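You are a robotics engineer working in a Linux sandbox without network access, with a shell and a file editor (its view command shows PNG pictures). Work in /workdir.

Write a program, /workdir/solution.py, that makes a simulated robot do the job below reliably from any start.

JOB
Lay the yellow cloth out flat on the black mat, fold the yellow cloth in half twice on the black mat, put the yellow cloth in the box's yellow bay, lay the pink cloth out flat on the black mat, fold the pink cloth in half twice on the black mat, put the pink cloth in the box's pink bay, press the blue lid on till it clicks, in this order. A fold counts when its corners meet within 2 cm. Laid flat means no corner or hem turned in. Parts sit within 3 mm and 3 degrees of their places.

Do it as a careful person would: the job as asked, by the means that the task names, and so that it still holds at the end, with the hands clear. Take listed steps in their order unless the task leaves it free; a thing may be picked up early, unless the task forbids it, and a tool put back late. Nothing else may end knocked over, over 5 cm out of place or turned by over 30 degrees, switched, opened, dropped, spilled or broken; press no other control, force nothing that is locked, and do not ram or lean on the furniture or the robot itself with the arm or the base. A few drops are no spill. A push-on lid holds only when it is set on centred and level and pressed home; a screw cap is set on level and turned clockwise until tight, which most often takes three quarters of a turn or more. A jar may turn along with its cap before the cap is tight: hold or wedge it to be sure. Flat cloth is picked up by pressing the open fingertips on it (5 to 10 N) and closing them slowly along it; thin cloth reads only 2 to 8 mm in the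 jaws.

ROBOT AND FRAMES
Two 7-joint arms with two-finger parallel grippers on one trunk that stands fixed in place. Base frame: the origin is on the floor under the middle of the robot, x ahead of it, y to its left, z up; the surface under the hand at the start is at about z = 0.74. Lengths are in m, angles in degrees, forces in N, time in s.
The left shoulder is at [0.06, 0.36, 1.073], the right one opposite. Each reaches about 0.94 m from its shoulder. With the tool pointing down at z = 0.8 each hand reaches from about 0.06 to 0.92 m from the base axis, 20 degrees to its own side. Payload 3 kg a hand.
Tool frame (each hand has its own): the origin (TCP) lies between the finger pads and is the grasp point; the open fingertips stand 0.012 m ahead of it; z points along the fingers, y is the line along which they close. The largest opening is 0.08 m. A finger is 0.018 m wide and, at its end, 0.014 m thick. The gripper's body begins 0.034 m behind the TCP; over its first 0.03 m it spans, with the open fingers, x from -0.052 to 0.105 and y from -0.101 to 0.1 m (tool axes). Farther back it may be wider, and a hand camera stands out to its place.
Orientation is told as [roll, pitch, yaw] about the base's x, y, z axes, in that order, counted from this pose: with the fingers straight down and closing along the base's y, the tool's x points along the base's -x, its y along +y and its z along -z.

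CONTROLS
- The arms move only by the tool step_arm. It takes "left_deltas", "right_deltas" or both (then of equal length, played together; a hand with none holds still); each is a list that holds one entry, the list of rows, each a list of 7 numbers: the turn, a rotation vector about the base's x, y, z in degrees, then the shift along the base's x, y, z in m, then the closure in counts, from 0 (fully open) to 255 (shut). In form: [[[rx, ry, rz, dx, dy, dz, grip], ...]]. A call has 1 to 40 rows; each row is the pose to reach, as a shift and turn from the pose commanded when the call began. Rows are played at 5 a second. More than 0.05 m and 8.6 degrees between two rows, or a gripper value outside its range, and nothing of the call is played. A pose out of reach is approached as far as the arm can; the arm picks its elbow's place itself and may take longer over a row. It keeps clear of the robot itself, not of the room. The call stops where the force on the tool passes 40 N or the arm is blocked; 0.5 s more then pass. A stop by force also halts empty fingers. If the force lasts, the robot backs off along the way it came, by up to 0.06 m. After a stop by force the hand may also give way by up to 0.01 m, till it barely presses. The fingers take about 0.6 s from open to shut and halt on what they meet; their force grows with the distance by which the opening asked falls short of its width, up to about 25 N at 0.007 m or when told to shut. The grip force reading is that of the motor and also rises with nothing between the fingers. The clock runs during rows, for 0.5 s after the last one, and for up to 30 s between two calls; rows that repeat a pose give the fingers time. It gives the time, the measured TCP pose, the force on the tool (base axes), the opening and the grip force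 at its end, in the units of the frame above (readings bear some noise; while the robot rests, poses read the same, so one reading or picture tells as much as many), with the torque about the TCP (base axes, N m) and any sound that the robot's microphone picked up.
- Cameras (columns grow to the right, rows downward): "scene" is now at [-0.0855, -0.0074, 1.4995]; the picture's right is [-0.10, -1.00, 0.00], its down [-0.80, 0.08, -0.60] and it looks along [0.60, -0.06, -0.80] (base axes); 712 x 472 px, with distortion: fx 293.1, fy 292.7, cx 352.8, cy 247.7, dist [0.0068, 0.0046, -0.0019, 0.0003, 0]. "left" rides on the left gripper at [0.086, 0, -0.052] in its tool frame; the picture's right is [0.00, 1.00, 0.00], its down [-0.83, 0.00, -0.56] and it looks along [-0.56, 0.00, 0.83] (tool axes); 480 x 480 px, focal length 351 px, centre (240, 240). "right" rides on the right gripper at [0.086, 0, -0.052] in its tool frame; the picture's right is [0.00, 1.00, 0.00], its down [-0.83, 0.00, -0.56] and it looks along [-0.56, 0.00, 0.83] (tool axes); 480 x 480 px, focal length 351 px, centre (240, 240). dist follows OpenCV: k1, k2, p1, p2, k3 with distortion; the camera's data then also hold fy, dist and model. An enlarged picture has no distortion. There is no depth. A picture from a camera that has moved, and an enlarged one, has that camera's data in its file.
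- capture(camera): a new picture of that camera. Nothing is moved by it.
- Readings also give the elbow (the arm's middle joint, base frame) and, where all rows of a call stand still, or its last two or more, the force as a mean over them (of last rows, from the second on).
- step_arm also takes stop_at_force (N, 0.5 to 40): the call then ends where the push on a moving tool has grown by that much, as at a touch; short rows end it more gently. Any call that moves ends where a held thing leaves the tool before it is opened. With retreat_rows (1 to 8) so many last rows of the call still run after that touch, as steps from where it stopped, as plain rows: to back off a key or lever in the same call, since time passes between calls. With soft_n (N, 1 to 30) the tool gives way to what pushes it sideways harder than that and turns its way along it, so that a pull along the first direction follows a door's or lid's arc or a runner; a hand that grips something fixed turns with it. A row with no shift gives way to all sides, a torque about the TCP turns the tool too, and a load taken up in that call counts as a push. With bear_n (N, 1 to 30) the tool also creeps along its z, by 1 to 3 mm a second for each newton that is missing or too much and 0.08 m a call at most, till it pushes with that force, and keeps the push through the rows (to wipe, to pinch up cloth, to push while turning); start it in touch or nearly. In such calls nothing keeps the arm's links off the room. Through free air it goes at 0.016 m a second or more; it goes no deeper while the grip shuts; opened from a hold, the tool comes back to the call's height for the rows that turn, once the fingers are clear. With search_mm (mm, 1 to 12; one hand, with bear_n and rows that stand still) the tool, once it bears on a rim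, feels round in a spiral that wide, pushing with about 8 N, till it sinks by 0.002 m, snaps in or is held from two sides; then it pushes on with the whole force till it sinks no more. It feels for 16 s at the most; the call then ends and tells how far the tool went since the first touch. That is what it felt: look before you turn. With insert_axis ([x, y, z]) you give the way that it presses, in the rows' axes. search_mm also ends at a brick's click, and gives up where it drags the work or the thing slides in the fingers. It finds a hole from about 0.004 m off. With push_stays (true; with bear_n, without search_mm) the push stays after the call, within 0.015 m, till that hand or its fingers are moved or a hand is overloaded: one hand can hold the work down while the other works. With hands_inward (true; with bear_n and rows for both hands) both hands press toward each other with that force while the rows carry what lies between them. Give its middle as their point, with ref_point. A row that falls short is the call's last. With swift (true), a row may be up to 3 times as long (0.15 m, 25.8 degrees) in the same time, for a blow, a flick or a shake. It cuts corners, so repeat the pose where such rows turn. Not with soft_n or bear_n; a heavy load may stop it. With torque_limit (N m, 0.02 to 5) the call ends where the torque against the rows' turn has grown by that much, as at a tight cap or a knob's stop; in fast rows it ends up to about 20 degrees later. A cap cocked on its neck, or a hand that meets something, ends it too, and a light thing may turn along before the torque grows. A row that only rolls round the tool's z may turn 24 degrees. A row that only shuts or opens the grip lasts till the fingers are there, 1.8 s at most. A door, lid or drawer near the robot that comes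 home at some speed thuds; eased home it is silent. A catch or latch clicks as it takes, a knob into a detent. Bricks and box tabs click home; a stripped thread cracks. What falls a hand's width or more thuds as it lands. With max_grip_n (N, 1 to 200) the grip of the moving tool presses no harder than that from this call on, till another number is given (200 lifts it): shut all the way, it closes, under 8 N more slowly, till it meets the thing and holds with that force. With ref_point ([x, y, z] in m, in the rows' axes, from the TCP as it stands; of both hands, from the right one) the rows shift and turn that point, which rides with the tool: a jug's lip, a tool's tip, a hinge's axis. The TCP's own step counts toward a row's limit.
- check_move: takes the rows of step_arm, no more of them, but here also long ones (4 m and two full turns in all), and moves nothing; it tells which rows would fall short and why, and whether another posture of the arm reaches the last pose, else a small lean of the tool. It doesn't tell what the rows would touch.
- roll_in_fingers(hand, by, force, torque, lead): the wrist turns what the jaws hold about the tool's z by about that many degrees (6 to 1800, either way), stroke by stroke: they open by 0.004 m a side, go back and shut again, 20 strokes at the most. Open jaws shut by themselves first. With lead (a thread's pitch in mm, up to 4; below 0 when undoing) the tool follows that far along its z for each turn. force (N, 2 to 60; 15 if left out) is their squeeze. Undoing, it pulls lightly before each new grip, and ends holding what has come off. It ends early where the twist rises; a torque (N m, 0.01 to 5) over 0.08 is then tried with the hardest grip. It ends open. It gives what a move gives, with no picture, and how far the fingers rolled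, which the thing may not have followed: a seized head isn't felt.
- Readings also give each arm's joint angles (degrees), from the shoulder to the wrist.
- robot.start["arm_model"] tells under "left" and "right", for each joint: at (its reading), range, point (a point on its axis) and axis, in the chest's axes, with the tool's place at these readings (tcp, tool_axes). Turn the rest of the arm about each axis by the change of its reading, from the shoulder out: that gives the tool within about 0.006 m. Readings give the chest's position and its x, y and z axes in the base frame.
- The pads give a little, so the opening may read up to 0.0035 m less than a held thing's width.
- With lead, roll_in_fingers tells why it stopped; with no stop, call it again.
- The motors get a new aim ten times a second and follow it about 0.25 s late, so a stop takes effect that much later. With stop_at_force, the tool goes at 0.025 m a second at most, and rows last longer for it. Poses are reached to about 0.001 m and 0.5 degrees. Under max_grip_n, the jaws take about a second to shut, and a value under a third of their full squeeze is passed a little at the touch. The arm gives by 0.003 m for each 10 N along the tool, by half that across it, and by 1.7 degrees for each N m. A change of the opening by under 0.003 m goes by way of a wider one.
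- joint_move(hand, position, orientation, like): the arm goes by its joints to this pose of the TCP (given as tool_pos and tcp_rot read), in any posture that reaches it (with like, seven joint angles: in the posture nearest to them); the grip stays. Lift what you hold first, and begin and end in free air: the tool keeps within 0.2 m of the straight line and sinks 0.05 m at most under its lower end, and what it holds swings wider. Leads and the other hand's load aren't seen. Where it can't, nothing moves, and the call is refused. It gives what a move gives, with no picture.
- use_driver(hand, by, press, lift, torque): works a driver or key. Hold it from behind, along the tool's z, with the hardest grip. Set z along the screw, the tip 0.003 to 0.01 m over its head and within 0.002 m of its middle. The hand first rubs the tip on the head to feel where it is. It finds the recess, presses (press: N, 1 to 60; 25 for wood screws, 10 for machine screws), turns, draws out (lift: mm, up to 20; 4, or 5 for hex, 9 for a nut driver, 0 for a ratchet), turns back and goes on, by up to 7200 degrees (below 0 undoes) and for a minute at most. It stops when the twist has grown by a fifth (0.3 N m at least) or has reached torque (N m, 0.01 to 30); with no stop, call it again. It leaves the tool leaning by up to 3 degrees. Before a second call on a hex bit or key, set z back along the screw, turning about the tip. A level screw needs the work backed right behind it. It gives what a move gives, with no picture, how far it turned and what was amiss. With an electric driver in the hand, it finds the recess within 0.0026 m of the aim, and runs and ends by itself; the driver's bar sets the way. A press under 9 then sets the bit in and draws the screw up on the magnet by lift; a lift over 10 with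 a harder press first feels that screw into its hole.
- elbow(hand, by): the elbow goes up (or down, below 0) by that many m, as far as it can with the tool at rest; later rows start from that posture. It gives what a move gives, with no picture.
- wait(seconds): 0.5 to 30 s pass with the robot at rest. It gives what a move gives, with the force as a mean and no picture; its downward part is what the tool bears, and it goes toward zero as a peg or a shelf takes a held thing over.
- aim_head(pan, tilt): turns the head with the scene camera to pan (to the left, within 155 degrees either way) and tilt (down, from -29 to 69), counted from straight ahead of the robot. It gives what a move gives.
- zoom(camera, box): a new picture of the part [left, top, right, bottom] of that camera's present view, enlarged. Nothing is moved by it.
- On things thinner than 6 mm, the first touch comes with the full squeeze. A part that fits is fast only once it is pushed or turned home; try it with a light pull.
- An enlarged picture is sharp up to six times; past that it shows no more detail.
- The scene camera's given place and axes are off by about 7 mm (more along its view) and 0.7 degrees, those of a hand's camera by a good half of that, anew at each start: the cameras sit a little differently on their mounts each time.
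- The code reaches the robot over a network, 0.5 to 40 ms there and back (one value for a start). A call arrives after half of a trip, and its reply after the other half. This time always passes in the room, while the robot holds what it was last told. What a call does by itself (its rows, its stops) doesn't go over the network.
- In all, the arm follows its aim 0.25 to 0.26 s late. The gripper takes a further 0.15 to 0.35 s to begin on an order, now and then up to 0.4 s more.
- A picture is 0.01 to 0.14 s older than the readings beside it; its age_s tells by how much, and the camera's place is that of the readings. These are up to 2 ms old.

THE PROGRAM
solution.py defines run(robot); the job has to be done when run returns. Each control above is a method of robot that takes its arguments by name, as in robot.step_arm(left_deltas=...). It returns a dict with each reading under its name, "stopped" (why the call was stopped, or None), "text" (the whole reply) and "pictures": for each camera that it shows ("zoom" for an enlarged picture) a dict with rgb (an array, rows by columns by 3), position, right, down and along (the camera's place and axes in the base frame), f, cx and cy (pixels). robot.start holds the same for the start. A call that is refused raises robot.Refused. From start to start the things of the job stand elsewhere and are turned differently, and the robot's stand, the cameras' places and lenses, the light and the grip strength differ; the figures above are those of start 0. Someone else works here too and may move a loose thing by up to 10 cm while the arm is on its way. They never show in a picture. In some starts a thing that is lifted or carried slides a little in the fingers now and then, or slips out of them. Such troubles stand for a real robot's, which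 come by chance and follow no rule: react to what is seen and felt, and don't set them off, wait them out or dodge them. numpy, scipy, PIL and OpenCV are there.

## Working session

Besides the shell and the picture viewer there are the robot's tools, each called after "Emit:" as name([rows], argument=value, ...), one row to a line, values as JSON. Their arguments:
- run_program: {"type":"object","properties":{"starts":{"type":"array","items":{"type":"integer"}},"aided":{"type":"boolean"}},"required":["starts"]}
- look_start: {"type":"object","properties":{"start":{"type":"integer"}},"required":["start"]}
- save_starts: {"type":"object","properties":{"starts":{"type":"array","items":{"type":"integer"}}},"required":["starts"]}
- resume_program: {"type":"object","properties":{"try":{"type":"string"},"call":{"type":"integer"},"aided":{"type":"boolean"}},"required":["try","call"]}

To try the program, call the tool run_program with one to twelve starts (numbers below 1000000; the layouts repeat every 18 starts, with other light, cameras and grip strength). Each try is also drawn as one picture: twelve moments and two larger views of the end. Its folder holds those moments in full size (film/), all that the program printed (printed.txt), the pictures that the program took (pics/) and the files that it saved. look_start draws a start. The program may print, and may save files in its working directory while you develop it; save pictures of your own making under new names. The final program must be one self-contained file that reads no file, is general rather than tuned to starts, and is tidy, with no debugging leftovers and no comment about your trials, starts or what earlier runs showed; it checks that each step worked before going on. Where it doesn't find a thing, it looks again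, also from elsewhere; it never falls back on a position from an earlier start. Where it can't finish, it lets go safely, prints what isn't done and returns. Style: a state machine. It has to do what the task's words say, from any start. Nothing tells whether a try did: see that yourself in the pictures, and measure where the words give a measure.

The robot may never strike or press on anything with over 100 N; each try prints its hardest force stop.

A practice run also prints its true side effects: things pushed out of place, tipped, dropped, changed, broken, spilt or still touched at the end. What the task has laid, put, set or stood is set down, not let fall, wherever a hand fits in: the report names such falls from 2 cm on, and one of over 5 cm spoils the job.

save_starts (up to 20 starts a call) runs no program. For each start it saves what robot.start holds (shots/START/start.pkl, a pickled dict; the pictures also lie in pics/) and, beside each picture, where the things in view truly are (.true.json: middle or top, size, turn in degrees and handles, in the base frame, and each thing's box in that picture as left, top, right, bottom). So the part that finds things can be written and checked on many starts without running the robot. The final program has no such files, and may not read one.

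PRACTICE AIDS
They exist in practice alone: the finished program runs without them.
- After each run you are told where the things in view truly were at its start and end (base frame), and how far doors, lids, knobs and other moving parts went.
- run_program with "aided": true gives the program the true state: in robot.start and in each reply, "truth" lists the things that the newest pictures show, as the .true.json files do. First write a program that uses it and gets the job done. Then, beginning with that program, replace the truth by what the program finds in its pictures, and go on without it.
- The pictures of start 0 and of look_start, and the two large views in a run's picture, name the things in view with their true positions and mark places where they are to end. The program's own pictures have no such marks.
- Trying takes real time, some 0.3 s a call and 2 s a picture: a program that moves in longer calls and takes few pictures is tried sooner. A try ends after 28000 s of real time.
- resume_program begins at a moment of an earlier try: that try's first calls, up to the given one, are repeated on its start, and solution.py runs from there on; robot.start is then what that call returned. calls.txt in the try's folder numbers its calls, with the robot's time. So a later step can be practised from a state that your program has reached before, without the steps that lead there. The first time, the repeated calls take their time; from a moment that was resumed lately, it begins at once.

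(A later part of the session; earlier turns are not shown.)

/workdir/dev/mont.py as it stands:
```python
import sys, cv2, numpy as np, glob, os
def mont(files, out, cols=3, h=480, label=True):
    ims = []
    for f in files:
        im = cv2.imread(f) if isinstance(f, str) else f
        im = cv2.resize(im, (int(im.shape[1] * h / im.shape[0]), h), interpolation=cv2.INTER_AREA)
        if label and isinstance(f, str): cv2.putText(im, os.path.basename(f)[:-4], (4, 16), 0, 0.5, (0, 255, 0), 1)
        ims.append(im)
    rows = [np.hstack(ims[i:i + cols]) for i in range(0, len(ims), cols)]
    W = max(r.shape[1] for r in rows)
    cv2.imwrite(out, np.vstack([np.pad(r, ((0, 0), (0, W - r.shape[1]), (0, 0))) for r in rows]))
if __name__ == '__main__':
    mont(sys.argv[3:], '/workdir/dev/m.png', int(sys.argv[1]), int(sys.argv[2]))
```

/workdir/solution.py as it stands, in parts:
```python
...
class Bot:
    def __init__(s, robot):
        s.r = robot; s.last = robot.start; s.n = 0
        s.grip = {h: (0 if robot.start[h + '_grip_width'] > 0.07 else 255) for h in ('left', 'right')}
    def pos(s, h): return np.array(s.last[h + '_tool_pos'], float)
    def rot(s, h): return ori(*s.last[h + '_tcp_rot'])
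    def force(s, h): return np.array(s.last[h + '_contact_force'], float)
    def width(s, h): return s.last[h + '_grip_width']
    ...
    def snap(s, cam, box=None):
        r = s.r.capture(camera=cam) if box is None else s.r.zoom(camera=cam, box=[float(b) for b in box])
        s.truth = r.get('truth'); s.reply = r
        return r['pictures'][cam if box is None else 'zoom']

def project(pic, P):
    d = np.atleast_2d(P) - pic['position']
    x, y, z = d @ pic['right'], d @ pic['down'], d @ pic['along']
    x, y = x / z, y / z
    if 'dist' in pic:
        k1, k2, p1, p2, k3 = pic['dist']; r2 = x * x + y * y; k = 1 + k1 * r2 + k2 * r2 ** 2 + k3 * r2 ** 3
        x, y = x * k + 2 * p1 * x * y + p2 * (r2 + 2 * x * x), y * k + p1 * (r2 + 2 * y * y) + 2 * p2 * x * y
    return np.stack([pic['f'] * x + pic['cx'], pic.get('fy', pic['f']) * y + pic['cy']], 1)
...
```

View /workdir/dev/m.png

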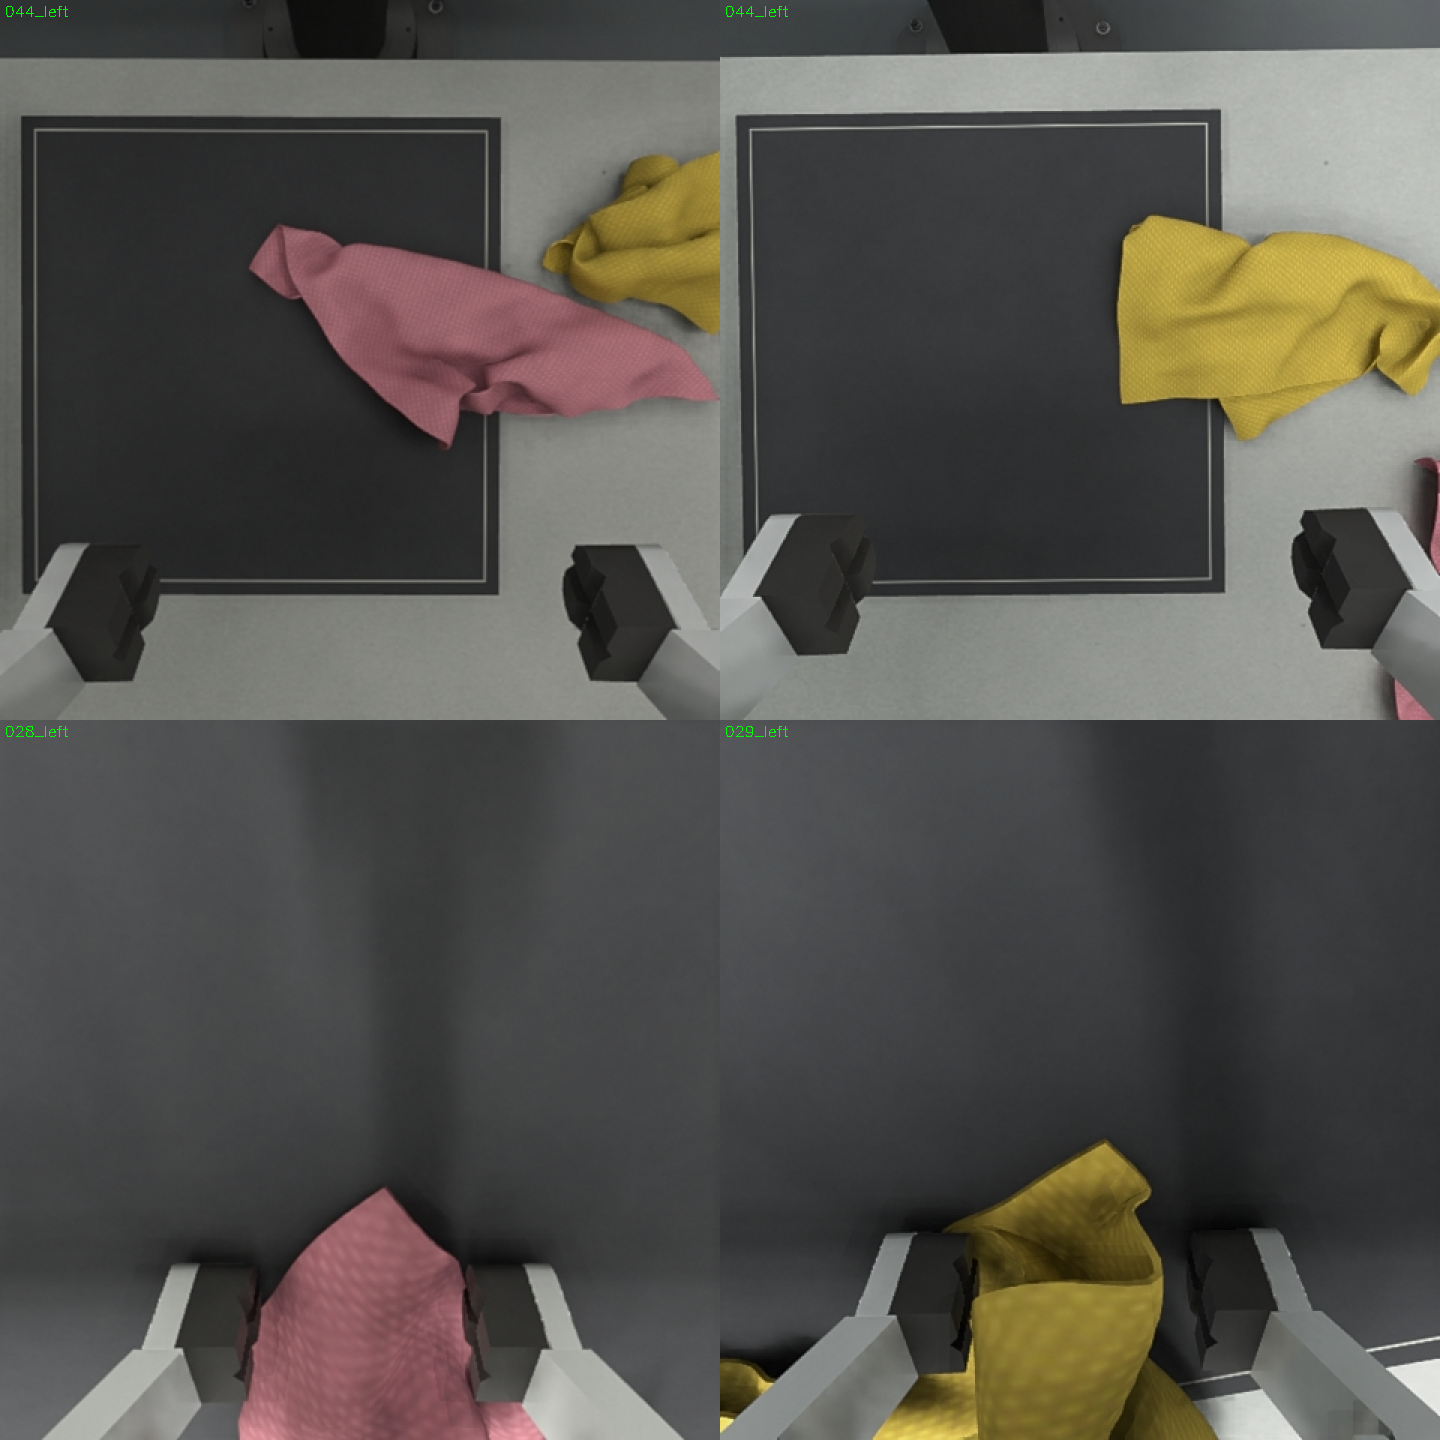

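```bash
cd /workdir/dev && cat > p1_core.py <<'EOF'
"""Flatten, fold and box two cloths with a two-armed robot, then press the lid on."""
import itertools
import math

import cv2
import numpy as np
from scipy import ndimage, optimize
from scipy.spatial.transform import Rotation

HANDS = ("left", "right")
SIDE = {"left": 1.0, "right": -1.0}
SHOULDER = {"left": np.array([0.06, 0.36, 1.073]), "right": np.array([0.06, -0.36, 1.073])}
TOOL_DOWN = np.diag([-1.0, 1.0, -1.0])
CAMERA_PLACE = np.array([0.086, 0.0, -0.052])
CAMERA_LEAN = math.atan2(0.56, 0.83)
TIP = 0.012
OPEN = 0.08
TABLE_Z = 0.74
MAT_Z = 0.742
MAT_SIZE = 0.33


# ---------------------------------------------------------------- geometry

def unit(v):
    v = np.asarray(v, float)
    return v / max(np.linalg.norm(v), 1e-12)


def dist(a, b):
    return float(np.linalg.norm(np.asarray(a, float) - np.asarray(b, float)))


def perp(v):
    return np.array([-v[1], v[0]])


def cross(a, b):
    return a[..., 0] * b[..., 1] - a[..., 1] * b[..., 0]


def heading(v):
    return math.degrees(math.atan2(v[1], v[0]))


def direction(degrees):
    return np.array([math.cos(math.radians(degrees)), math.sin(math.radians(degrees))])


def wrap(angle, period=360.0, about=0.0):
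    """The angle, shifted by whole periods to lie nearest to `about`."""
    return (angle - about + period / 2) % period - period / 2 + about


def pose(xy, z, yaw=0.0, pitch=0.0, roll=0.0):
    """A tool pose as x, y, z, roll, pitch, yaw."""
    return np.array([xy[0], xy[1], z, roll, pitch, yaw], float)


def tool_axes(p):
    return Rotation.from_euler("xyz", p[3:], degrees=True).as_matrix() @ TOOL_DOWN


def aimed(eye, target, yaw=0.0):
    """The tool pose that puts the hand camera at `eye`, looking at `target`."""
    d = Rotation.from_euler("z", -yaw, degrees=True).apply(unit(np.subtract(target, eye)))
    roll = math.asin(np.clip(d[1] / math.cos(CAMERA_LEAN), -1, 1))
    pitch = math.atan2(math.tan(CAMERA_LEAN), math.cos(roll)) - math.atan2(d[0], -d[2])
    p = pose(eye, eye[2], yaw, math.degrees(pitch), math.degrees(roll))
    p[:3] -= tool_axes(p) @ CAMERA_PLACE
    return p


def stretch_of_arm(hand, p):
    """Distance from the shoulder to the wrist at a tool pose; the arm is straight at 0.719 m."""
    z = tool_axes(p)[:, 2]
    flange = p[:3] - 0.207 * z
    back = SHOULDER[hand] - flange
    return dist(flange + 0.088 * unit(back - z * (back @ z)), SHOULDER[hand])


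# ---------------------------------------------------------------- arms

class Arms:
    """Both arms, driven through absolute tool poses."""

    def __init__(self, robot):
        self.robot = robot
        self.reply = robot.start
        self.aim = {h: np.zeros(6) for h in HANDS}
        self.gap = {}
        for h in HANDS:
            self.aim[h] = self.measured(h)
            self.gap[h] = OPEN if self.width(h) > 0.07 else 0.0

    def measured(self, hand):
        p = np.array([*self.reply[hand + "_tool_pos"], *self.reply[hand + "_tcp_rot"]], float)
        p[5] = wrap(p[5], about=self.aim[hand][5])
        return p

    def force(self, hand):
        return np.array(self.reply[hand + "_contact_force"], float)

    def width(self, hand):
        return self.reply[hand + "_grip_width"]

    def _deltas(self, hand, poses, gaps):
        start = self.aim[hand]
        undo = tool_axes(start).T
        rows = []
        for p, gap in zip(poses, gaps):
            turn = Rotation.from_matrix(tool_axes(p) @ undo).as_rotvec(degrees=True)
            closure = int(round(255 * (1 - np.clip(gap / OPEN, 0, 1))))
            rows.append([*map(float, turn), *map(float, p[:3] - start[:3]), closure])
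        return [rows]

    def play(self, rows, gaps=None, **options):
        """Play equally long lists of poses; False if the robot stopped short."""
        count = len(next(iter(rows.values())))
        gaps = {h: (gaps or {}).get(h, [self.gap[h]] * count) for h in rows}
        first = 0
        while first < count:
            last = first + 1
            while (last < min(count, first + 40)
                   and all(abs(rows[h][last][5] - self.aim[h][5]) < 160 for h in rows)):
                last += 1
            deltas = {h + "_deltas": self._deltas(h, rows[h][first:last], gaps[h][first:last]) for h in rows}
            self.reply = self.robot.step_arm(**deltas, **options)
            stopped = self.reply["stopped"]
            trace("step", self, options)  # DEV
            for h in rows:
                self.aim[h] = np.array(rows[h][last - 1], float)
                self.gap[h] = gaps[h][last - 1]
                found = self.measured(h)
                astray = dist(found[:3], self.aim[h][:3]) > 0.012 or np.abs(found - self.aim[h])[3:].max() > 4
                if stopped or astray or "bear_n" in options:
                    self.aim[h] = found
            if stopped:
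                return False
            first = last
        return True

    def rows_through(self, ways, step, turn):
        """Rows that lead the hands, in step with each other, through their way points."""
        rows = {h: [] for h in ways}
        at = {h: self.aim[h] for h in ways}
        for goals in zip(*ways.values()):
            goals = dict(zip(ways, goals))
            count = max(max(dist(goals[h][:3], at[h][:3]) / step, dist(goals[h][3:], at[h][3:]) / turn)
                        for h in ways)
            count = max(1, math.ceil(count))
            for h in ways:
                rows[h] += [at[h] + (goals[h] - at[h]) * (i + 1) / count for i in range(count)]
            at = goals
        return rows

    def move(self, ways, step=0.045, turn=8.0, rest=0, **options):
        ways = {h: np.atleast_2d(w) for h, w in ways.items()}
        rows = self.rows_through(ways, step, turn)
        return self.play({h: r + [r[-1]] * rest for h, r in rows.items()}, **options)

    def travel(self, ways, rest=1):
        """A quick move through free air."""
        return self.move(ways, step=0.085, turn=16.0, rest=rest, swift=True)

    def shifted(self, hand, dx=0.0, dy=0.0, dz=0.0):
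        return self.aim[hand] + [dx, dy, dz, 0, 0, 0]

    def set_gap(self, gaps, **options):
        return self.play({h: [self.aim[h]] for h in gaps}, {h: [g] for h, g in gaps.items()}, **options)


# ---------------------------------------------------------------- cameras

class View:
    """A picture together with its camera, corrected by the mount's calibrated error."""

    def __init__(self, camera, picture, error):
        self.camera = camera
        self.rgb = np.ascontiguousarray(picture["rgb"], np.uint8)
        self.focal = np.array([picture["f"], picture.get("fy", picture["f"])], float)
        self.centre = np.array([picture["cx"], picture["cy"]], float) - 0.5
        self.lens = np.array(picture.get("dist", np.zeros(5)), float)
        self.given_eye = np.array(picture["position"], float)
        self.given_axes = np.column_stack([picture["right"], picture["down"], picture["along"]])
        self.correct(error)

    def correct(self, error):
        self.eye = self.given_eye + self.given_axes @ error[:3]
        self.axes = self.given_axes @ Rotation.from_rotvec(error[3:]).as_matrix()

    def pixels(self, points):
        local = (np.asarray(points, float) - self.eye) @ self.axes
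        depth = np.maximum(local[..., 2], 1e-6)
        x, y = local[..., 0] / depth, local[..., 1] / depth
        if self.lens.any():
            k1, k2, p1, p2, k3 = self.lens
            r2 = np.minimum(x * x + y * y, 4.0)
            k = 1 + r2 * (k1 + r2 * (k2 + r2 * k3))
            x, y = (x * k + 2 * p1 * x * y + p2 * (r2 + 2 * x * x),
                    y * k + p1 * (r2 + 2 * y * y) + 2 * p2 * x * y)
        return np.stack([x, y], -1) * self.focal + self.centre

    def on_plane(self, pixels, z):
        """Where the rays through these pixels meet the level plane at height z."""
        flat = (np.asarray(pixels, float).reshape(-1, 2) - self.centre) / self.focal
        if self.lens.any():
            flat = cv2.undistortPoints(flat[:, None], np.eye(3), self.lens)[:, 0]
        rays = np.column_stack([flat, np.ones(len(flat))]) @ self.axes.T
        return self.eye[:2] + rays[:, :2] * ((z - self.eye[2]) / rays[:, 2:])

    def sample(self, xy, z):
        """The colours seen at an array of points on the level plane at height z."""
        points = np.concatenate([xy, np.broadcast_to(z, xy.shape[:-1])[..., None]], -1)
        where = self.pixels(points).astype(np.float32)
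        return cv2.remap(self.rgb, where[..., 0], where[..., 1], cv2.INTER_LINEAR)


class Grid:
    """A square map of the table: rows run toward the robot, columns to its right."""

    def __init__(self, centre, half, cell):
        self.cell = cell
        self.size = int(round(2 * half / cell))
        self.origin = np.asarray(centre[:2], float) + (self.size - 1) * cell / 2
        self.points = self.xy(np.stack(np.meshgrid(np.arange(self.size), np.arange(self.size)), -1))

    def xy(self, pixels):
        return self.origin - np.asarray(pixels, float)[..., ::-1] * self.cell

    def pixels(self, xy):
        return ((self.origin - np.asarray(xy, float)) / self.cell)[..., ::-1]

    def read(self, image, xy):
        at = np.clip(np.round(self.pixels(xy)).astype(int), 0, self.size - 1)
        return image[at[..., 1], at[..., 0]]

    def fill(self, polygon):
        image = np.zeros((self.size, self.size), np.uint8)
        cv2.fillPoly(image, [np.round(self.pixels(polygon) * 8).astype(np.int32)], 1, shift=3)
        return image > 0


class Eyes:
    """The three cameras and what is known of their mounting errors."""

    def __init__(self, robot):
        self.robot = robot
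        self.error = {camera: np.zeros(6) for camera in ("scene", *HANDS)}

    def capture(self, camera):
        picture = self.robot.capture(camera=camera)["pictures"][camera]
        return View(camera, picture, self.error[camera])

    def zoom(self, camera, box):
        picture = self.robot.zoom(camera=camera, box=[float(b) for b in box])["pictures"]["zoom"]
        return View(camera, picture, self.error[camera])

    def zoom_on(self, whole, points):
        """An enlarged picture of the part of the view `whole` that holds these points."""
        height, width = whole.rgb.shape[:2]
        pixels = whole.pixels(points)
        low, high = pixels.min(0), pixels.max(0)
        scale = float(np.clip(max((high - low) / [width, height]), 1 / 6, 1.0))
        size = np.array([width, height]) * scale
        corner = np.clip((low + high - size) / 2, 0, [width, height] - size)
        return self.zoom(whole.camera, [*corner, *(corner + size)])


class Rectangle:
    """A level rectangle: its middle, the heading of its first axis and its two side lengths."""

    def __init__(self, centre, yaw, size):
        self.centre = np.array(centre, float)
        self.yaw = float(yaw)
        self.size = np.array(size, float)

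    @property
    def axes(self):
        return np.array([direction(self.yaw), direction(self.yaw + 90)])

    def at(self, local):
        return self.centre + np.asarray(local, float) @ self.axes

    def local(self, xy):
        return (np.asarray(xy, float) - self.centre) @ self.axes.T

    def corners(self, grow=0.0):
        return self.at(np.array([[1, 1], [-1, 1], [-1, -1], [1, -1]]) * (self.size / 2 + grow))

    def outside(self, xy):
        """How far points lie outside (below 0: inside) the rectangle."""
        return (np.abs(self.local(xy)) - self.size / 2).max(-1)

    @staticmethod
    def around(points, yaw_near=0.0):
        """The smallest rectangle round the points, its first axis within 45 degrees of yaw_near."""
        angle = cv2.minAreaRect((np.asarray(points) * 1000).astype(np.float32))[2]
        box = Rectangle((0, 0), wrap(angle, 90, yaw_near), (0, 0))
        local = box.local(points)
        low, high = local.min(0), local.max(0)
        return Rectangle(box.at((low + high) / 2), box.yaw, high - low)


def with_height(xy, z):
    xy = np.asarray(xy, float)
    return np.concatenate([xy, np.full(xy.shape[:-1] + (1,), z)], -1)


def disc(radius):
    return cv2.getStructuringElement(cv2.MORPH_ELLIPSE, (2 * radius + 1, 2 * radius + 1))


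def opened(mask, radius):
    return cv2.morphologyEx(mask.astype(np.uint8), cv2.MORPH_OPEN, disc(radius)) > 0


def closed(mask, radius):
    return cv2.morphologyEx(mask.astype(np.uint8), cv2.MORPH_CLOSE, disc(radius)) > 0


def blobs(mask, least=1):
    """The connected parts of a mask with at least so many pixels, the largest first."""
    count, labels, stats, _ = cv2.connectedComponentsWithStats(mask.astype(np.uint8))
    order = sorted(range(1, count), key=lambda i: -stats[i, cv2.CC_STAT_AREA])
    return [labels == i for i in order if stats[i, cv2.CC_STAT_AREA] >= least]


def colour_mask(rgb, colour):
    hsv = cv2.cvtColor(cv2.GaussianBlur(rgb, (3, 3), 0), cv2.COLOR_RGB2HSV).astype(int)
    hue, saturation, value = hsv[..., 0] * 2, hsv[..., 1], hsv[..., 2]
    if colour == "yellow":
        return (hue > 32) & (hue < 72) & (saturation > 115) & (value > 35)
    if colour == "pink":
        return ((hue > 310) | (hue < 12)) & (saturation > 62) & (value > 45)
    return (hue > 200) & (hue < 240) & (saturation > 125) & (value > 30)


# ---------------------------------------------------------------- the mat and the calibration

def find_mat(view):
    """The dark square on the table, or None."""
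    grid = Grid((0.6, 0.0), 0.55, 0.003)
    rgb = view.sample(grid.points, MAT_Z)
    value = rgb.max(2).astype(float)
    side = int(MAT_SIZE / grid.cell)
    inner = ndimage.uniform_filter(value, int(side * 0.85))
    rough = np.sqrt(np.maximum(ndimage.uniform_filter(value ** 2, int(side * 0.85)) - inner ** 2, 0))
    ring = (ndimage.uniform_filter(value, side + 16) * (side + 16) ** 2
            - ndimage.uniform_filter(value, side) * side ** 2) / ((side + 16) ** 2 - side ** 2)
    score = (ring - inner - rough) / (ring + 20)
    row, column = np.unravel_index(np.argmax(score), score.shape)
    dark = opened(closed(value < (inner[row, column] + ring[row, column]) / 2, 1), 4)
    for blob in blobs(dark, side * side // 2):
        if blob[row, column]:
            mat = Rectangle.around(grid.points[blob])
            if np.abs(mat.size - MAT_SIZE).max() < 0.03:
                return Rectangle(mat.centre, mat.yaw, (MAT_SIZE, MAT_SIZE))
    return None


def border_line_pixels(view, line, reach):
    """Pixels on the light line printed along the mat's edge, with the side that each belongs to."""
    found, sides = [], []
    offsets = np.arange(-reach, reach, 0.00025)
    along = np.linspace(-0.9, 0.9, 25) * line.size[0] / 2
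    for side in range(4):
        out = direction(line.yaw + 90 * side)
        points = (line.centre + out * (line.size[0] / 2 + offsets)[None, :, None]
                  + perp(out) * along[:, None, None])
        profiles = np.mean([view.sample(points + perp(out) * s, MAT_Z).astype(float).min(2)
                            for s in (-0.002, 0.0, 0.002)], 0)
        profiles = ndimage.gaussian_filter1d(profiles, 2.0, axis=1)
        ridge = profiles[:, 16:-16] - np.maximum(profiles[:, :-32], profiles[:, 32:])
        for profile, strength, row in zip(profiles, ridge, points):
            k = int(np.argmax(strength)) + 16
            ground = max(profile[k - 16], profile[k + 16])
            if profile[k] > 1.25 * ground + 6 and min(profile[k - 16], profile[k + 16]) > 0.6 * ground:
                weight = np.maximum(profile[k - 12:k + 13] - (profile[k] + ground) / 2, 0)
                found.append(weight @ row[k - 12:k + 13] / weight.sum())
                sides.append(side)
    return view.pixels(with_height(np.reshape(found, (-1, 2)), MAT_Z)), np.array(sides, int)


def calibrate(eyes, views, mat):
    """Fit the cameras' mounting errors and the mat's place to its printed line in several views."""
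    cameras = list(eyes.error)
    spread = np.concatenate([[0.007] * 3 + [0.012] * 3 if c == "scene" else [0.004] * 3 + [0.007] * 3
                             for c in cameras])

    def unpack(x):
        for view in views:
            k = 4 + 6 * cameras.index(view.camera)
            view.correct(x[k:k + 6])
        return Rectangle(x[:2], math.degrees(x[2]), (x[3], x[3]))

    def misfit(x, seen):
        line = unpack(x)
        outward = np.array([direction(line.yaw + 90 * side) for side in range(4)])
        parts = [(((view.on_plane(pixels, MAT_Z) - line.centre) * outward[sides]).sum(1) - x[3] / 2) / 0.001
                 for view, (pixels, sides) in zip(views, seen) if len(sides)]
        return np.concatenate(parts + [x[4:] / spread])

    x = np.concatenate([mat.centre, [math.radians(mat.yaw), MAT_SIZE - 0.02], *eyes.error.values()])
    for reach in (0.034, 0.010):
        line = unpack(x)
        seen = [border_line_pixels(view, line, reach) for view in views]
        if sum(len(sides) for _, sides in seen) < 40 * len(views):
            return None
        x = optimize.least_squares(misfit, x, args=(seen,), loss="soft_l1", x_scale=0.001).x
    trace("calib", x, misfit(x, seen), [len(s) for _, s in seen])  # DEV
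    line = unpack(x)
    for i, camera in enumerate(cameras):
        eyes.error[camera] = x[4 + 6 * i:10 + 6 * i]
    return Rectangle(line.centre, line.yaw, (MAT_SIZE, MAT_SIZE))
EOF
cat > p0_dev.py <<'EOF'


import pickle, time
_T0 = time.time()
_N = [0]
def trace(kind, *a):
    if kind == "step":
        arms, opt = a; l = arms.reply
        print("   . t=%.1f" % l["time_s"], *["%s %s %s F%s w%.4f g%.0f" % (h[0].upper(), np.round(l[h + "_tool_pos"], 3).tolist(), np.round(l[h + "_tcp_rot"]).astype(int).tolist(), np.round(l[h + "_contact_force"]).astype(int).tolist(), l[h + "_grip_width"], l[h + "_grip_force"]) for h in ("left", "right")], opt or "", ("STOP:" + l["stopped"][:150]) if l["stopped"] else "", *[s[:200] for s in l["text"].split("\n") if s and not s.startswith(("time_s", "left_", "right_", "chest", "head", "left joints", "right joints", "stopped in"))], flush=True)
    elif kind == "calib":
        x, r, n = a
        print("calib mat", np.round(x[:4], 4), "rms %.2f" % np.sqrt(np.mean(np.minimum(r[:-18] ** 2, 4))), n, np.round(x[4:] * 1000, 1).tolist())
    elif kind == "save":
        _N[0] += 1
        name = "%02d_%s" % (_N[0], a[0])
        def plain(o):
            if isinstance(o, View):
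                d = dict(o.__dict__); d["rgb"] = cv2.imencode(".png", o.rgb)[1]; return ("View", d)
            if isinstance(o, Rectangle): return ("Rect", dict(o.__dict__))
            if isinstance(o, (list, tuple)): return [plain(i) for i in o]
            if isinstance(o, dict): return {k: plain(v) for k, v in o.items()}
            return o
        pickle.dump(plain(a[1]), open(name + ".pkl", "wb")); print("saved", name, "real %.0f" % (time.time() - _T0))
    elif kind == "img":
        cv2.imwrite("%02d_%s.jpg" % (_N[0], a[0]), a[1][..., ::-1], [cv2.IMWRITE_JPEG_QUALITY, 92])
    else:
        print(kind, *[np.round(i, 4).tolist() if isinstance(i, (np.ndarray, float)) else i for i in a], flush=True)
EOF
cat > e4.py <<'EOF'


def stereo_poses(mat):
    x = min(mat.centre[0], 0.52)
    t = [*mat.centre, MAT_Z]
    return {h: aimed([x, mat.centre[1] + SIDE[h] * 0.14, MAT_Z + 0.38], t) for h in HANDS}

def look(arms, eyes, mat, tag):
    for h in HANDS: arms.gap[h] = OPEN
    arms.travel(stereo_poses(mat), rest=2)
    views = {h: eyes.capture(h) for h in HANDS}
    grid = Grid(mat.centre, 0.25, 0.001)
    return views, grid

def tips(mask, grid):
    c = max(cv2.findContours(mask.astype(np.uint8), cv2.RETR_EXTERNAL, cv2.CHAIN_APPROX_NONE)[0], key=len)[:, 0]
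    P = grid.xy(c); n = 18
    a, b = np.roll(P, n, 0) - P, np.roll(P, -n, 0) - P
    ang = np.degrees(np.arccos(np.clip((a * b).sum(1) / np.linalg.norm(a, axis=1) / np.linalg.norm(b, axis=1), -1, 1)))
    ang[~grid.read(mask, P + (a + b) / 4)] = 180
    ks = np.flatnonzero((ang == ndimage.minimum_filter1d(ang, 31, mode="wrap")) & (ang < 125))
    return [(P[k], -unit(unit(a[k]) + unit(b[k])), ang[k]) for k in ks]

def pinch(arms, poses):
    for h in poses: arms.gap[h] = 0.04
    arms.travel({h: p + [0, 0, 0.07, 0, 0, 0] for h, p in poses.items()})
    arms.move({h: p + [0, 0, 0.006, 0, 0, 0] for h, p in poses.items()}, step=0.025)
    arms.play({h: [arms.aim[h]] * 5 for h in poses}, {h: [0.04] * 4 + [0.0] for h in poses}, bear_n=7)

def release(arms, hands):
    arms.set_gap({h: 0.035 for h in hands})
    arms.move({h: arms.shifted(h, dz=0.09) for h in hands})

def one_hand(arms, mat, h, tip, out):
    yaw = wrap(heading(out), 180, -SIDE[h] * 20)
    pinch(arms, {h: pose(tip - out * 0.022, MAT_Z + TIP, yaw)})
    way = unit([-0.35, SIDE[h]])
    fin = wrap(yaw + heading(way) - heading(out), 360, -SIDE[h] * 50)
    a, b = mat.centre - way * 0.19, mat.centre + way * 0.15
    arms.move({h: [arms.shifted(h, dz=0.2), pose(mat.centre, 1.13, fin)]}, step=0.07, turn=16, swift=True)
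    p = arms.aim[h]
    arms.play({h: [p + [0, 0, s, 0, 0, 0] for s in (0.06, -0.04, 0.06, -0.04, 0.06, 0, 0)]}, swift=True)
    arms.move({h: [pose(a, 1.10, fin), pose(a + way * 0.12, 1.0, fin), pose(b, 0.762, fin)]})
    release(arms, [h])

def two_hands(arms, eyes, mat, pair, body):
    (pl, ol, _), (pr, orr, _) = pair
    fwd = -np.sign(cross(pl - pr, body - pr)) * -1.0
    way = np.array([np.sign(cross(pl - pr, body - pr)), 0.0])
    P = {}; fin = {}
    for h, (t, o, _) in zip(HANDS, pair):
        goal = heading([way[0], SIDE[h]])
        turn = wrap(goal - heading(o))
        fin[h] = wrap(goal + 180, 360, -SIDE[h] * 90)
        P[h] = pose(t - o * 0.022, MAT_Z + TIP, fin[h] - turn)
    print("two", P, fin, way)
    pinch(arms, P)
    d = max(0.2, dist(P["left"][:2], P["right"][:2]) - 0.02)
    def both(along, z, d): return {h: pose(mat.centre + way * along + [0, SIDE[h] * d / 2], z, fin[h]) for h in HANDS}
    up = both(-0.12, 1.06, d)
    arms.move({h: [arms.shifted(h, dz=0.1), up[h]] for h in HANDS})
    arms.move(both(-0.12, 1.06, 0.34), step=0.01, stop_at_force=3)
    d = dist(arms.aim["left"][:2], arms.aim["right"][:2]) - 0.004
    print("span", d)
    eyes.zoom_on(eyes.capture("scene"), with_height(mat.corners(), 0.9))
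    seq = [both(-0.12 + s, 1.06, d) for s in (0.04, -0.04, 0.04, -0.04, 0, 0)]
    arms.play({h: [s[h] for s in seq] for h in HANDS}, swift=True)
    seq = [both(-0.17, 1.02, d), both(-0.08, 0.95, d), both(0.09, 0.76, d)]
    arms.move({h: [s[h] for s in seq] for h in HANDS})
    release(arms, HANDS)

def run(robot):
    arms, eyes = Arms(robot), Eyes(robot)
    arms.travel({h: pose((0.42, SIDE[h] * 0.42), 1.1) for h in HANDS})
    scene = eyes.capture("scene"); mat = find_mat(scene); print(mat.centre, mat.yaw)
    views = [eyes.zoom_on(scene, with_height(mat.corners(0.04), MAT_Z))]
    arms.travel({h: aimed([mat.centre[0] - 0.02, mat.centre[1] + SIDE[h] * 0.26, MAT_Z + 0.36], [*mat.centre, MAT_Z], -SIDE[h] * 90) for h in HANDS}, rest=2)
    views += [eyes.capture(h) for h in HANDS]
    v, grid = look(arms, eyes, mat, "empty"); views += list(v.values())
    mat = calibrate(eyes, views, mat); trace("save", "calib", dict(views=views, mat=mat))
    colour = "yellow" if mat.centre[0] < 0.55 else "pink"
    g = Grid((0.55, 0.3), 0.45, 0.003); scene.correct(eyes.error["scene"])
    m = opened(colour_mask(scene.sample(g.points, 0.76), colour), 4); c = g.points[blobs(m)[0]].mean(0)
    arms.travel({"left": aimed([min(c[0], 0.6), c[1], 1.1], [*c, TABLE_Z]), "right": pose((0.45, -0.3), 1.05)}, rest=2)
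    v = eyes.capture("left"); g = Grid(c, 0.2, 0.001)
    trace("save", "heap", dict(view=v, c=c))
    m = blobs(opened(colour_mask(v.sample(g.points, 0.75), colour), 1))[0]; mid = g.points[m].mean(0)
    t = max(tips(m, g), key=lambda t: dist(t[0], mid) - abs(t[2] - 85) * 0.001 - 2 * max(0, t[0][0] - 0.75))
    one_hand(arms, mat, "left", t[0], t[1])
    for it in range(5):
        views, grid = look(arms, eyes, mat, "s")
        zs = {h: eyes.zoom_on(views[h], with_height(mat.corners(-0.0), MAT_Z)) for h in HANDS}
        trace("save", "look", dict(views=views, zooms=zs, mat=mat, colour=colour))
        tops = [views[h].sample(grid.points, MAT_Z + 0.006) for h in HANDS]
        ms = [colour_mask(t, colour) for t in tops]
        m = blobs(opened(ndimage.distance_transform_edt(ms[0]) - ndimage.distance_transform_edt(~ms[0]) + ndimage.distance_transform_edt(ms[1]) - ndimage.distance_transform_edt(~ms[1]) > 0, 1))[0]
        T = tips(m, grid); body = grid.points[m].mean(0)
        im = np.hstack(tops).copy()
        for t in T: cv2.putText(im, "%d" % t[2], tuple(int(i) for i in grid.pixels(t[0])), 0, 0.4, (0, 255, 0))
        trace("img", "top", im); print("area", m.sum() * 1e-6, T)
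        if it == 4: break
        pairs = [(a, b) for a in T for b in T if a[0][1] - b[0][1] > 0.1 and dist(a[0], b[0]) > 0.205]
        if it == 0 or not pairs:
            t = min(T, key=lambda t: t[0][1])
            arms.travel({"left": pose((0.45, 0.4), 1.05)}, rest=0)
            one_hand(arms, mat, "right", t[0], t[1])
        else:
            pair = min(pairs, key=lambda p: abs(dist(p[0][0], p[1][0]) - 0.24) * 400 + abs(p[0][2] - 85) * 0.5 + abs(p[1][2] - 85) * 0.5 - 0.1 * (p[0][0][1] - p[1][0][1]))
            two_hands(arms, eyes, mat, pair, body)
EOF
cat p1_core.py p0_dev.py > lib.py; cat lib.py e4.py > ../solution.py; python3 -c "
from lib import *
import json
for i in range(18):
    s=pickle.load(open(f'../shots/{i}/start.pkl','rb')); v=View('scene',s['pictures']['scene'],np.zeros(6)); m=find_mat(v)
    t=[x for x in json.load(open(f'../shots/{i}/pics/000_scene.true.json'))['things'] if x['name']=='black mat'][0]
    print(i, None if m is None else (np.round((m.centre-t['top'][:2])*1000),round(m.yaw,1)),end='; ')
"
```

```text
0 (array([-30.,   1.]), 0.7); 1 (array([-10., -14.]), 0.0); 2 (array([ -1., -28.]), -0.9); 3 (array([10., -4.]), 0.6); 4 (array([-14., -10.]), 0.0); 5 (array([ 17., -26.]), 0.0); 6 (array([-21.,  -2.]), 0.8); 7 (array([-5.,  8.]), 0.0); 8 (array([ -1., -24.]), 0.0); 9 None; 10 (array([ 1., -4.]), 0.0); 11 (array([-21.,  -7.]), 0.0); 12 (array([  2., -12.]), -1.0); 13 (array([ -1., -17.]), 0.0); 14 (array([-8., -9.]), 0.0); 15 (array([-14.,  -5.]), 0.0); 16 (array([9., 3.]), 0.0); 17 (array([  1., -10.]), 0.0); 
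```

```bash
cd /workdir/dev && sed -i 's/for reach in (0.034, 0.010):/for reach in (0.055, 0.010):/' p1_core.py && cat p1_core.py p0_dev.py > lib.py; cat lib.py e4.py > ../solution.py
```

```text
(no output)
```

Emit:
run_program(starts=[2,3])

```text
start 2: the program ran to its end; ended at 123 s after 86 calls; force stops 1, the hardest at 55 N; side effects: none; picture: runs/006_start2/film.png
truly, at the start (base frame, m): yellow cloth middle [0.376, 0.338, 0.764]; black mat top [0.495, 0.02, 0.742], turned -90.0 degrees; box's yellow bay top [0.417, -0.255, 0.744], turned -90.0 degrees; pink cloth middle [0.701, 0.33, 0.76]; box's pink bay top [0.592, -0.255, 0.744], turned -90.0 degrees; blue lid middle [0.597, -0.468, 0.757], turned -94.0 degrees; grey wipe box middle [0.505, -0.255, 0.76], turned -90.0 degrees
truly, at the end (base frame, m): yellow cloth middle [0.566, 0.009, 0.752]; black mat top [0.495, 0.02, 0.742], turned -90.0 degrees; box's yellow bay top [0.417, -0.255, 0.744], turned -90.0 degrees; pink cloth middle [0.701, 0.33, 0.76]; box's pink bay top [0.592, -0.255, 0.744], turned -90.0 degrees; blue lid middle [0.597, -0.468, 0.757], turned -94.0 degrees; grey wipe box middle [0.505, -0.255, 0.76], turned -90.0 degrees
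1))]
two {'left': array([  0.40736304,   0.13140286,   0.754     ,   0.        ,
         0.        , -51.32107616]), 'right': array([ 4.96082633e-01, -4.25656349e-02,  7.54000000e-01,  0.00000000e+00,
        0.00000000e+00,  1.47387570e+02])} {'left': -135.0, 'right': 135.0} [1. 0.]
   . t=103.6 L [0.409, 0.133, 0.825] [0, 0, -51] F[-1, -1, 0] w0.0399 g0 R [0.498, -0.042, 0.823] [0, 0, 147] F[0, 1, 0] w0.0401 g0 {'swift': True}  stops so far: 1, the hardest at 55 N
   . t=104.8 L [0.408, 0.133, 0.761] [0, 0, -51] F[0, -1, 0] w0.0399 g0 R [0.497, -0.044, 0.759] [0, 0, 147] F[-1, 0, 1] w0.0401 g0   stops so far: 1, the hardest at 55 N
   . t=107.9 L [0.409, 0.133, 0.756] [0, 0, -51] F[2, 1, 7] w0.0045 g31 R [0.499, -0.044, 0.757] [0, 0, 147] F[-2, -2, 7] w0.0020 g30 {'bear_n': 7}  stops so far: 1, the hardest at 55 N
   . t=111.4 L [0.374, 0.12, 1.06] [0, 0, -135] F[0, 0, 0] w0.0045 g32 R [0.374, -0.082, 1.056] [0, 0, 135] F[0, 1, 1] w0.0020 g31   stops so far: 1, the hardest at 55 N
   . t=112.8 L [0.374, 0.13, 1.059] [0, 0, -135] F[0, -3, 0] w0.0045 g31 R [0.374, -0.093, 1.056] [0, 0, 135] F[-1, 4, 0] w0.0020 g31 {'stop_at_force': 3} STOP:stopped in row 3 (left hand): the force on the tool changed by as much as was asked; the commanded pose now lies on the row's line, as far along as th stops so far: 1, the hardest at 55 N
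span 0.21960080500749546
   . t=114.6 L [0.375, 0.132, 1.06] [0, 0, -135] F[0, -2, 0] w0.0045 g31 R [0.374, -0.089, 1.062] [0, 0, 135] F[-1, 3, 0] w0.0020 g31 {'swift': True}  stops so far: 1, the hardest at 55 N
   . t=117.3 L [0.585, 0.127, 0.759] [0, 0, -136] F[0, -2, 2] w0.0042 g31 R [0.584, -0.088, 0.762] [0, 0, 135] F[0, 1, 1] w0.0021 g31   stops so far: 1, the hardest at 55 N
   . t=118.6 L [0.585, 0.128, 0.757] [0, 0, -136] F[0, 0, 0] w0.0351 g0 R [0.585, -0.09, 0.76] [0, 0, 135] F[0, 0, 0] w0.0347 g0   stops so far: 1, the hardest at 55 N
   . t=119.5 L [0.585, 0.131, 0.847] [0, 0, -135] F[1, -1, -1] w0.0351 g0 R [0.586, -0.091, 0.85] [0, 0, 135] F[0, 0, -1] w0.0347 g0   stops so far: 1, the hardest at 55 N
   . t=123.0 L [0.536, 0.14, 1.031] [-25, 37, 0] F[0, 0, 1] w0.0796 g0 R [0.537, -0.099, 1.033] [25, 37, 0] F[0, -1, 0] w0.0799 g0 {'swift': True}  stops so far: 1, the hardest at 55 N
saved 07_look real 200
area 0.026371 [(array([0.58261401, 0.15057739]), array([-0.28512188,  0.95849127]), np.float64(98.94275394840972)), (array([ 0.46261401, -0.07342261]), array([-0.89831526, -0.43935145]), np.float64(91.00508600525419))]

start 3: the program ran to its end; ended at 103 s after 80 calls; force stops 4, the hardest at 60 N; side effects: none; picture: runs/006_start3/film.png
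truly, at the start (base frame, m): yellow cloth middle [0.513, 0.248, 0.76]; black mat top [0.595, -0.03, 0.742], turned -90.0 degrees; box's yellow bay top [0.517, -0.305, 0.744], turned -90.0 degrees; pink cloth middle [0.773, 0.309, 0.759]; box's pink bay top [0.692, -0.305, 0.744], turned -90.0 degrees; blue lid middle [0.615, -0.546, 0.757], turned -101.0 degrees; grey wipe box middle [0.605, -0.305, 0.76], turned -90.0 degrees; folded work t-shirt middle [0.625, 0.628, 0.769], turned -89.0 degrees; folded work t-shirt middle [0.621, 0.618, 0.749], turned -91.0 degrees
truly, at the end (base frame, m): yellow cloth middle [0.513, 0.248, 0.76]; black mat top [0.595, -0.03, 0.742], turned -90.0 degrees; box's yellow bay top [0.516, -0.305, 0.744], turned -90.0 degrees; pink cloth middle [0.646, -0.163, 0.765]; box's pink bay top [0.691, -0.304, 0.744], turned -90.0 degrees; blue lid middle [0.615, -0.546, 0.757], turned -101.0 degrees; grey wipe box middle [0.604, -0.305, 0.76], turned -90.0 degrees
0.792] [1, 0, -68] F[2, 0, 7] w0.0001 g18 {'bear_n': 7}  stops so far: 4, the hardest at 60 N
   . t=95.2 L [0.458, 0.398, 1.046] [0, 0, 0] F[0, 0, 0] w0.0798 g0 R [0.594, -0.033, 1.125] [0, 0, -110] F[0, 0, 1] w0.0001 g18 {'swift': True}  stops so far: 4, the hardest at 60 N
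   . t=97.1 L [0.459, 0.397, 1.046] [0, 0, 0] F[0, -1, -1] w0.0798 g0 R [0.593, -0.031, 1.131] [0, 0, -109] F[0, 0, 0] w0.0001 g18 {'swift': True}  stops so far: 4, the hardest at 60 N
   . t=98.6 L [0.459, 0.398, 1.046] [0, 0, 0] F[0, 0, 0] w0.0798 g0 R [0.627, 0.07, 1.111] [0, 0, -109] F[0, 0, 0] w0.0001 g18   right hand out of reach, approached as far as the arm can: row 3 (row 3: joint 7 at its end (1 is at the shoulder); short by 0.007 m and 0.0 degrees) stops so far: 4, the hardest at 60 N
   . t=99.7 L [0.459, 0.397, 1.046] [0, 0, 0] F[0, 0, 0] w0.0798 g0 R [0.627, 0.07, 1.112] [0, 0, -109] F[-1, -1, -1] w0.0351 g0   stops so far: 4, the hardest at 60 N
   . t=100.4 L [0.459, 0.397, 1.046] [0, 0, 0] F[1, 0, 0] w0.0798 g0 R [0.626, 0.07, 1.116] [0, 0, -109] F[1, 0, -1] w0.0351 g0   right hand out of reach, approached as far as the arm can: row 1 (row 1: joint 7 at its end (1 is at the shoulder); short by 0.026 m and 0.0 degrees) stops so far: 4, the hardest at 60 N
   . t=102.9 L [0.583, 0.086, 1.039] [-24, 26, 0] F[1, 0, 0] w0.0798 g0 R [0.581, -0.148, 1.039] [24, 25, 0] F[-1, 0, 0] w0.0798 g0 {'swift': True}  stops so far: 4, the hardest at 60 N
saved 07_look real 89
area 0.01367 [(array([ 0.652816 , -0.1064625]), array([-0.17158067,  0.98517007]), np.float64(102.1313210666325)), (array([ 0.614816 , -0.1064625]), array([0.02686574, 0.99963905]), np.float64(114.06191139749308)), (array([ 0.566816 , -0.1504625]), array([-0.98891213, -0.14850185]), np.float64(98.90900001194163)), (array([ 0.600816 , -0.2174625]), array([-0.58728617, -0.80937936]), np.float64(114.43033562699749)), (array([ 0.638816 , -0.2354625]), array([-0.85065081, -0.52573111]), np.float64(116.56505117707799)), (array([ 0.639816 , -0.2364625]), array([-0.85065081, -0.52573111]), np.float64(116.56505117707799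)), (array([ 0.640816 , -0.2364625]), array([-0.85065081, -0.52573111]), np.float64(116.56505117707799)), (array([ 0.669816 , -0.2494625]), array([ 0.3171632 , -0.94837098]), np.float64(95.09211512449883)), (array([ 0.688816 , -0.2184625]), array([ 0.99952494, -0.0308202 ]), np.float64(120.67316335421386)), (array([ 0.704816 , -0.2014625]), array([ 0.47389756, -0.88057998]), np.float64(104.50016676655262))]
```

```bash
cd /workdir/runs; grep -h -E "calib mat|saved|span" 006_start*/printed.txt | cut -c1-300; grep -h "STOP" 006_start*/printed.txt | grep -v "as was asked" | cut -c1-330; python3 /workdir/dev/mont.py 2 380 $(for i in 3 4 5 6 7; do ls 006_start2/0${i}_top.jpg 006_start3/0${i}_top.jpg; done)
```

```text
calib mat [0.4951 0.0191 0.0037 0.3064] rms 0.17 [100, 100, 100, 100, 100] [-1.3, -4.6, -2.2, -4.4, -10.6, -12.7, 1.1, -1.3, 5.9, -4.4, 3.1, -4.1, 4.5, -3.1, -7.1, -3.9, 5.3, -10.6]
saved 01_calib real 9
saved 02_heap real 11
saved 03_look real 43
saved 04_look real 74
span 0.2412089924941579
saved 05_look real 114
span 0.22910053624991944
saved 06_look real 154
span 0.21960080500749546
saved 07_look real 200
calib mat [ 0.5943 -0.03    0.0015  0.3093] rms 0.19 [100, 100, 100, 100, 100] [6.4, 9.8, 2.3, 0.7, 4.1, 9.0, -0.7, -3.7, 0.1, -0.6, 4.3, -2.5, 5.0, -1.8, 2.4, -3.9, 3.4, -1.7]
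saved 01_calib real 8
saved 02_heap real 11
saved 03_look real 42
saved 04_look real 54
saved 05_look real 66
saved 06_look real 77
saved 07_look real 89
   . t=14.3 L [0.347, 0.427, 0.754] [-1, 0, -80] F[0, -1, 4] w0.0225 g0 R [0.449, -0.299, 1.051] [0, 0, 0] F[-1, 0, 0] w0.0799 g0 {'bear_n': 7} STOP:stopped in row 5 (left hand): the force on the tool passed its limit at 55 N (the readings are from after the stop); the commanded pose is now the mea stops so far: 1, the hardest a
   . t=34.5 L [0.454, 0.393, 1.045] [0, 0, 0] F[0, 0, 1] w0.0798 g0 R [0.663, -0.228, 0.792] [0, 0, 108] F[0, 0, 1] w0.0399 g0  STOP:stopped in row 3 (right hand): the force on the tool passed its limit at 40 N (the readings are from after the stop); the commanded pose is now the me stops so far: 1, the hardest at 40 N
   . t=54.0 L [0.455, 0.398, 1.044] [0, 0, 0] F[0, 1, 0] w0.0798 g0 R [0.663, -0.229, 0.792] [0, 0, -67] F[-1, 1, 0] w0.0417 g0  STOP:stopped in row 3 (right hand): the force on the tool passed its limit at 40 N (the readings are from after the stop); the commanded pose is now the me stops so far: 2, the hardest at 40 N
   . t=74.0 L [0.453, 0.396, 1.049] [0, 0, 0] F[0, 0, 1] w0.0798 g0 R [0.662, -0.229, 0.792] [-1, 0, 108] F[0, -2, 5] w0.0398 g1  STOP:stopped in row 3 (right hand): the force on the tool passed its limit at 60 N (the readings are from after the stop); the commanded pose is now the me stops so far: 3, the hardest at 60 N
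   . t=91.3 L [0.459, 0.397, 1.046] [0, 0, 0] F[0, 0, 0] w0.0798 g0 R [0.662, -0.229, 0.792] [1, 0, -69] F[0, -1, 2] w0.0390 g2  STOP:stopped in row 3 (right hand): the force on the tool passed its limit at 51 N (the readings are from after the stop); the commanded pose is now the me stops so far: 4, the hardest at 60 N
```

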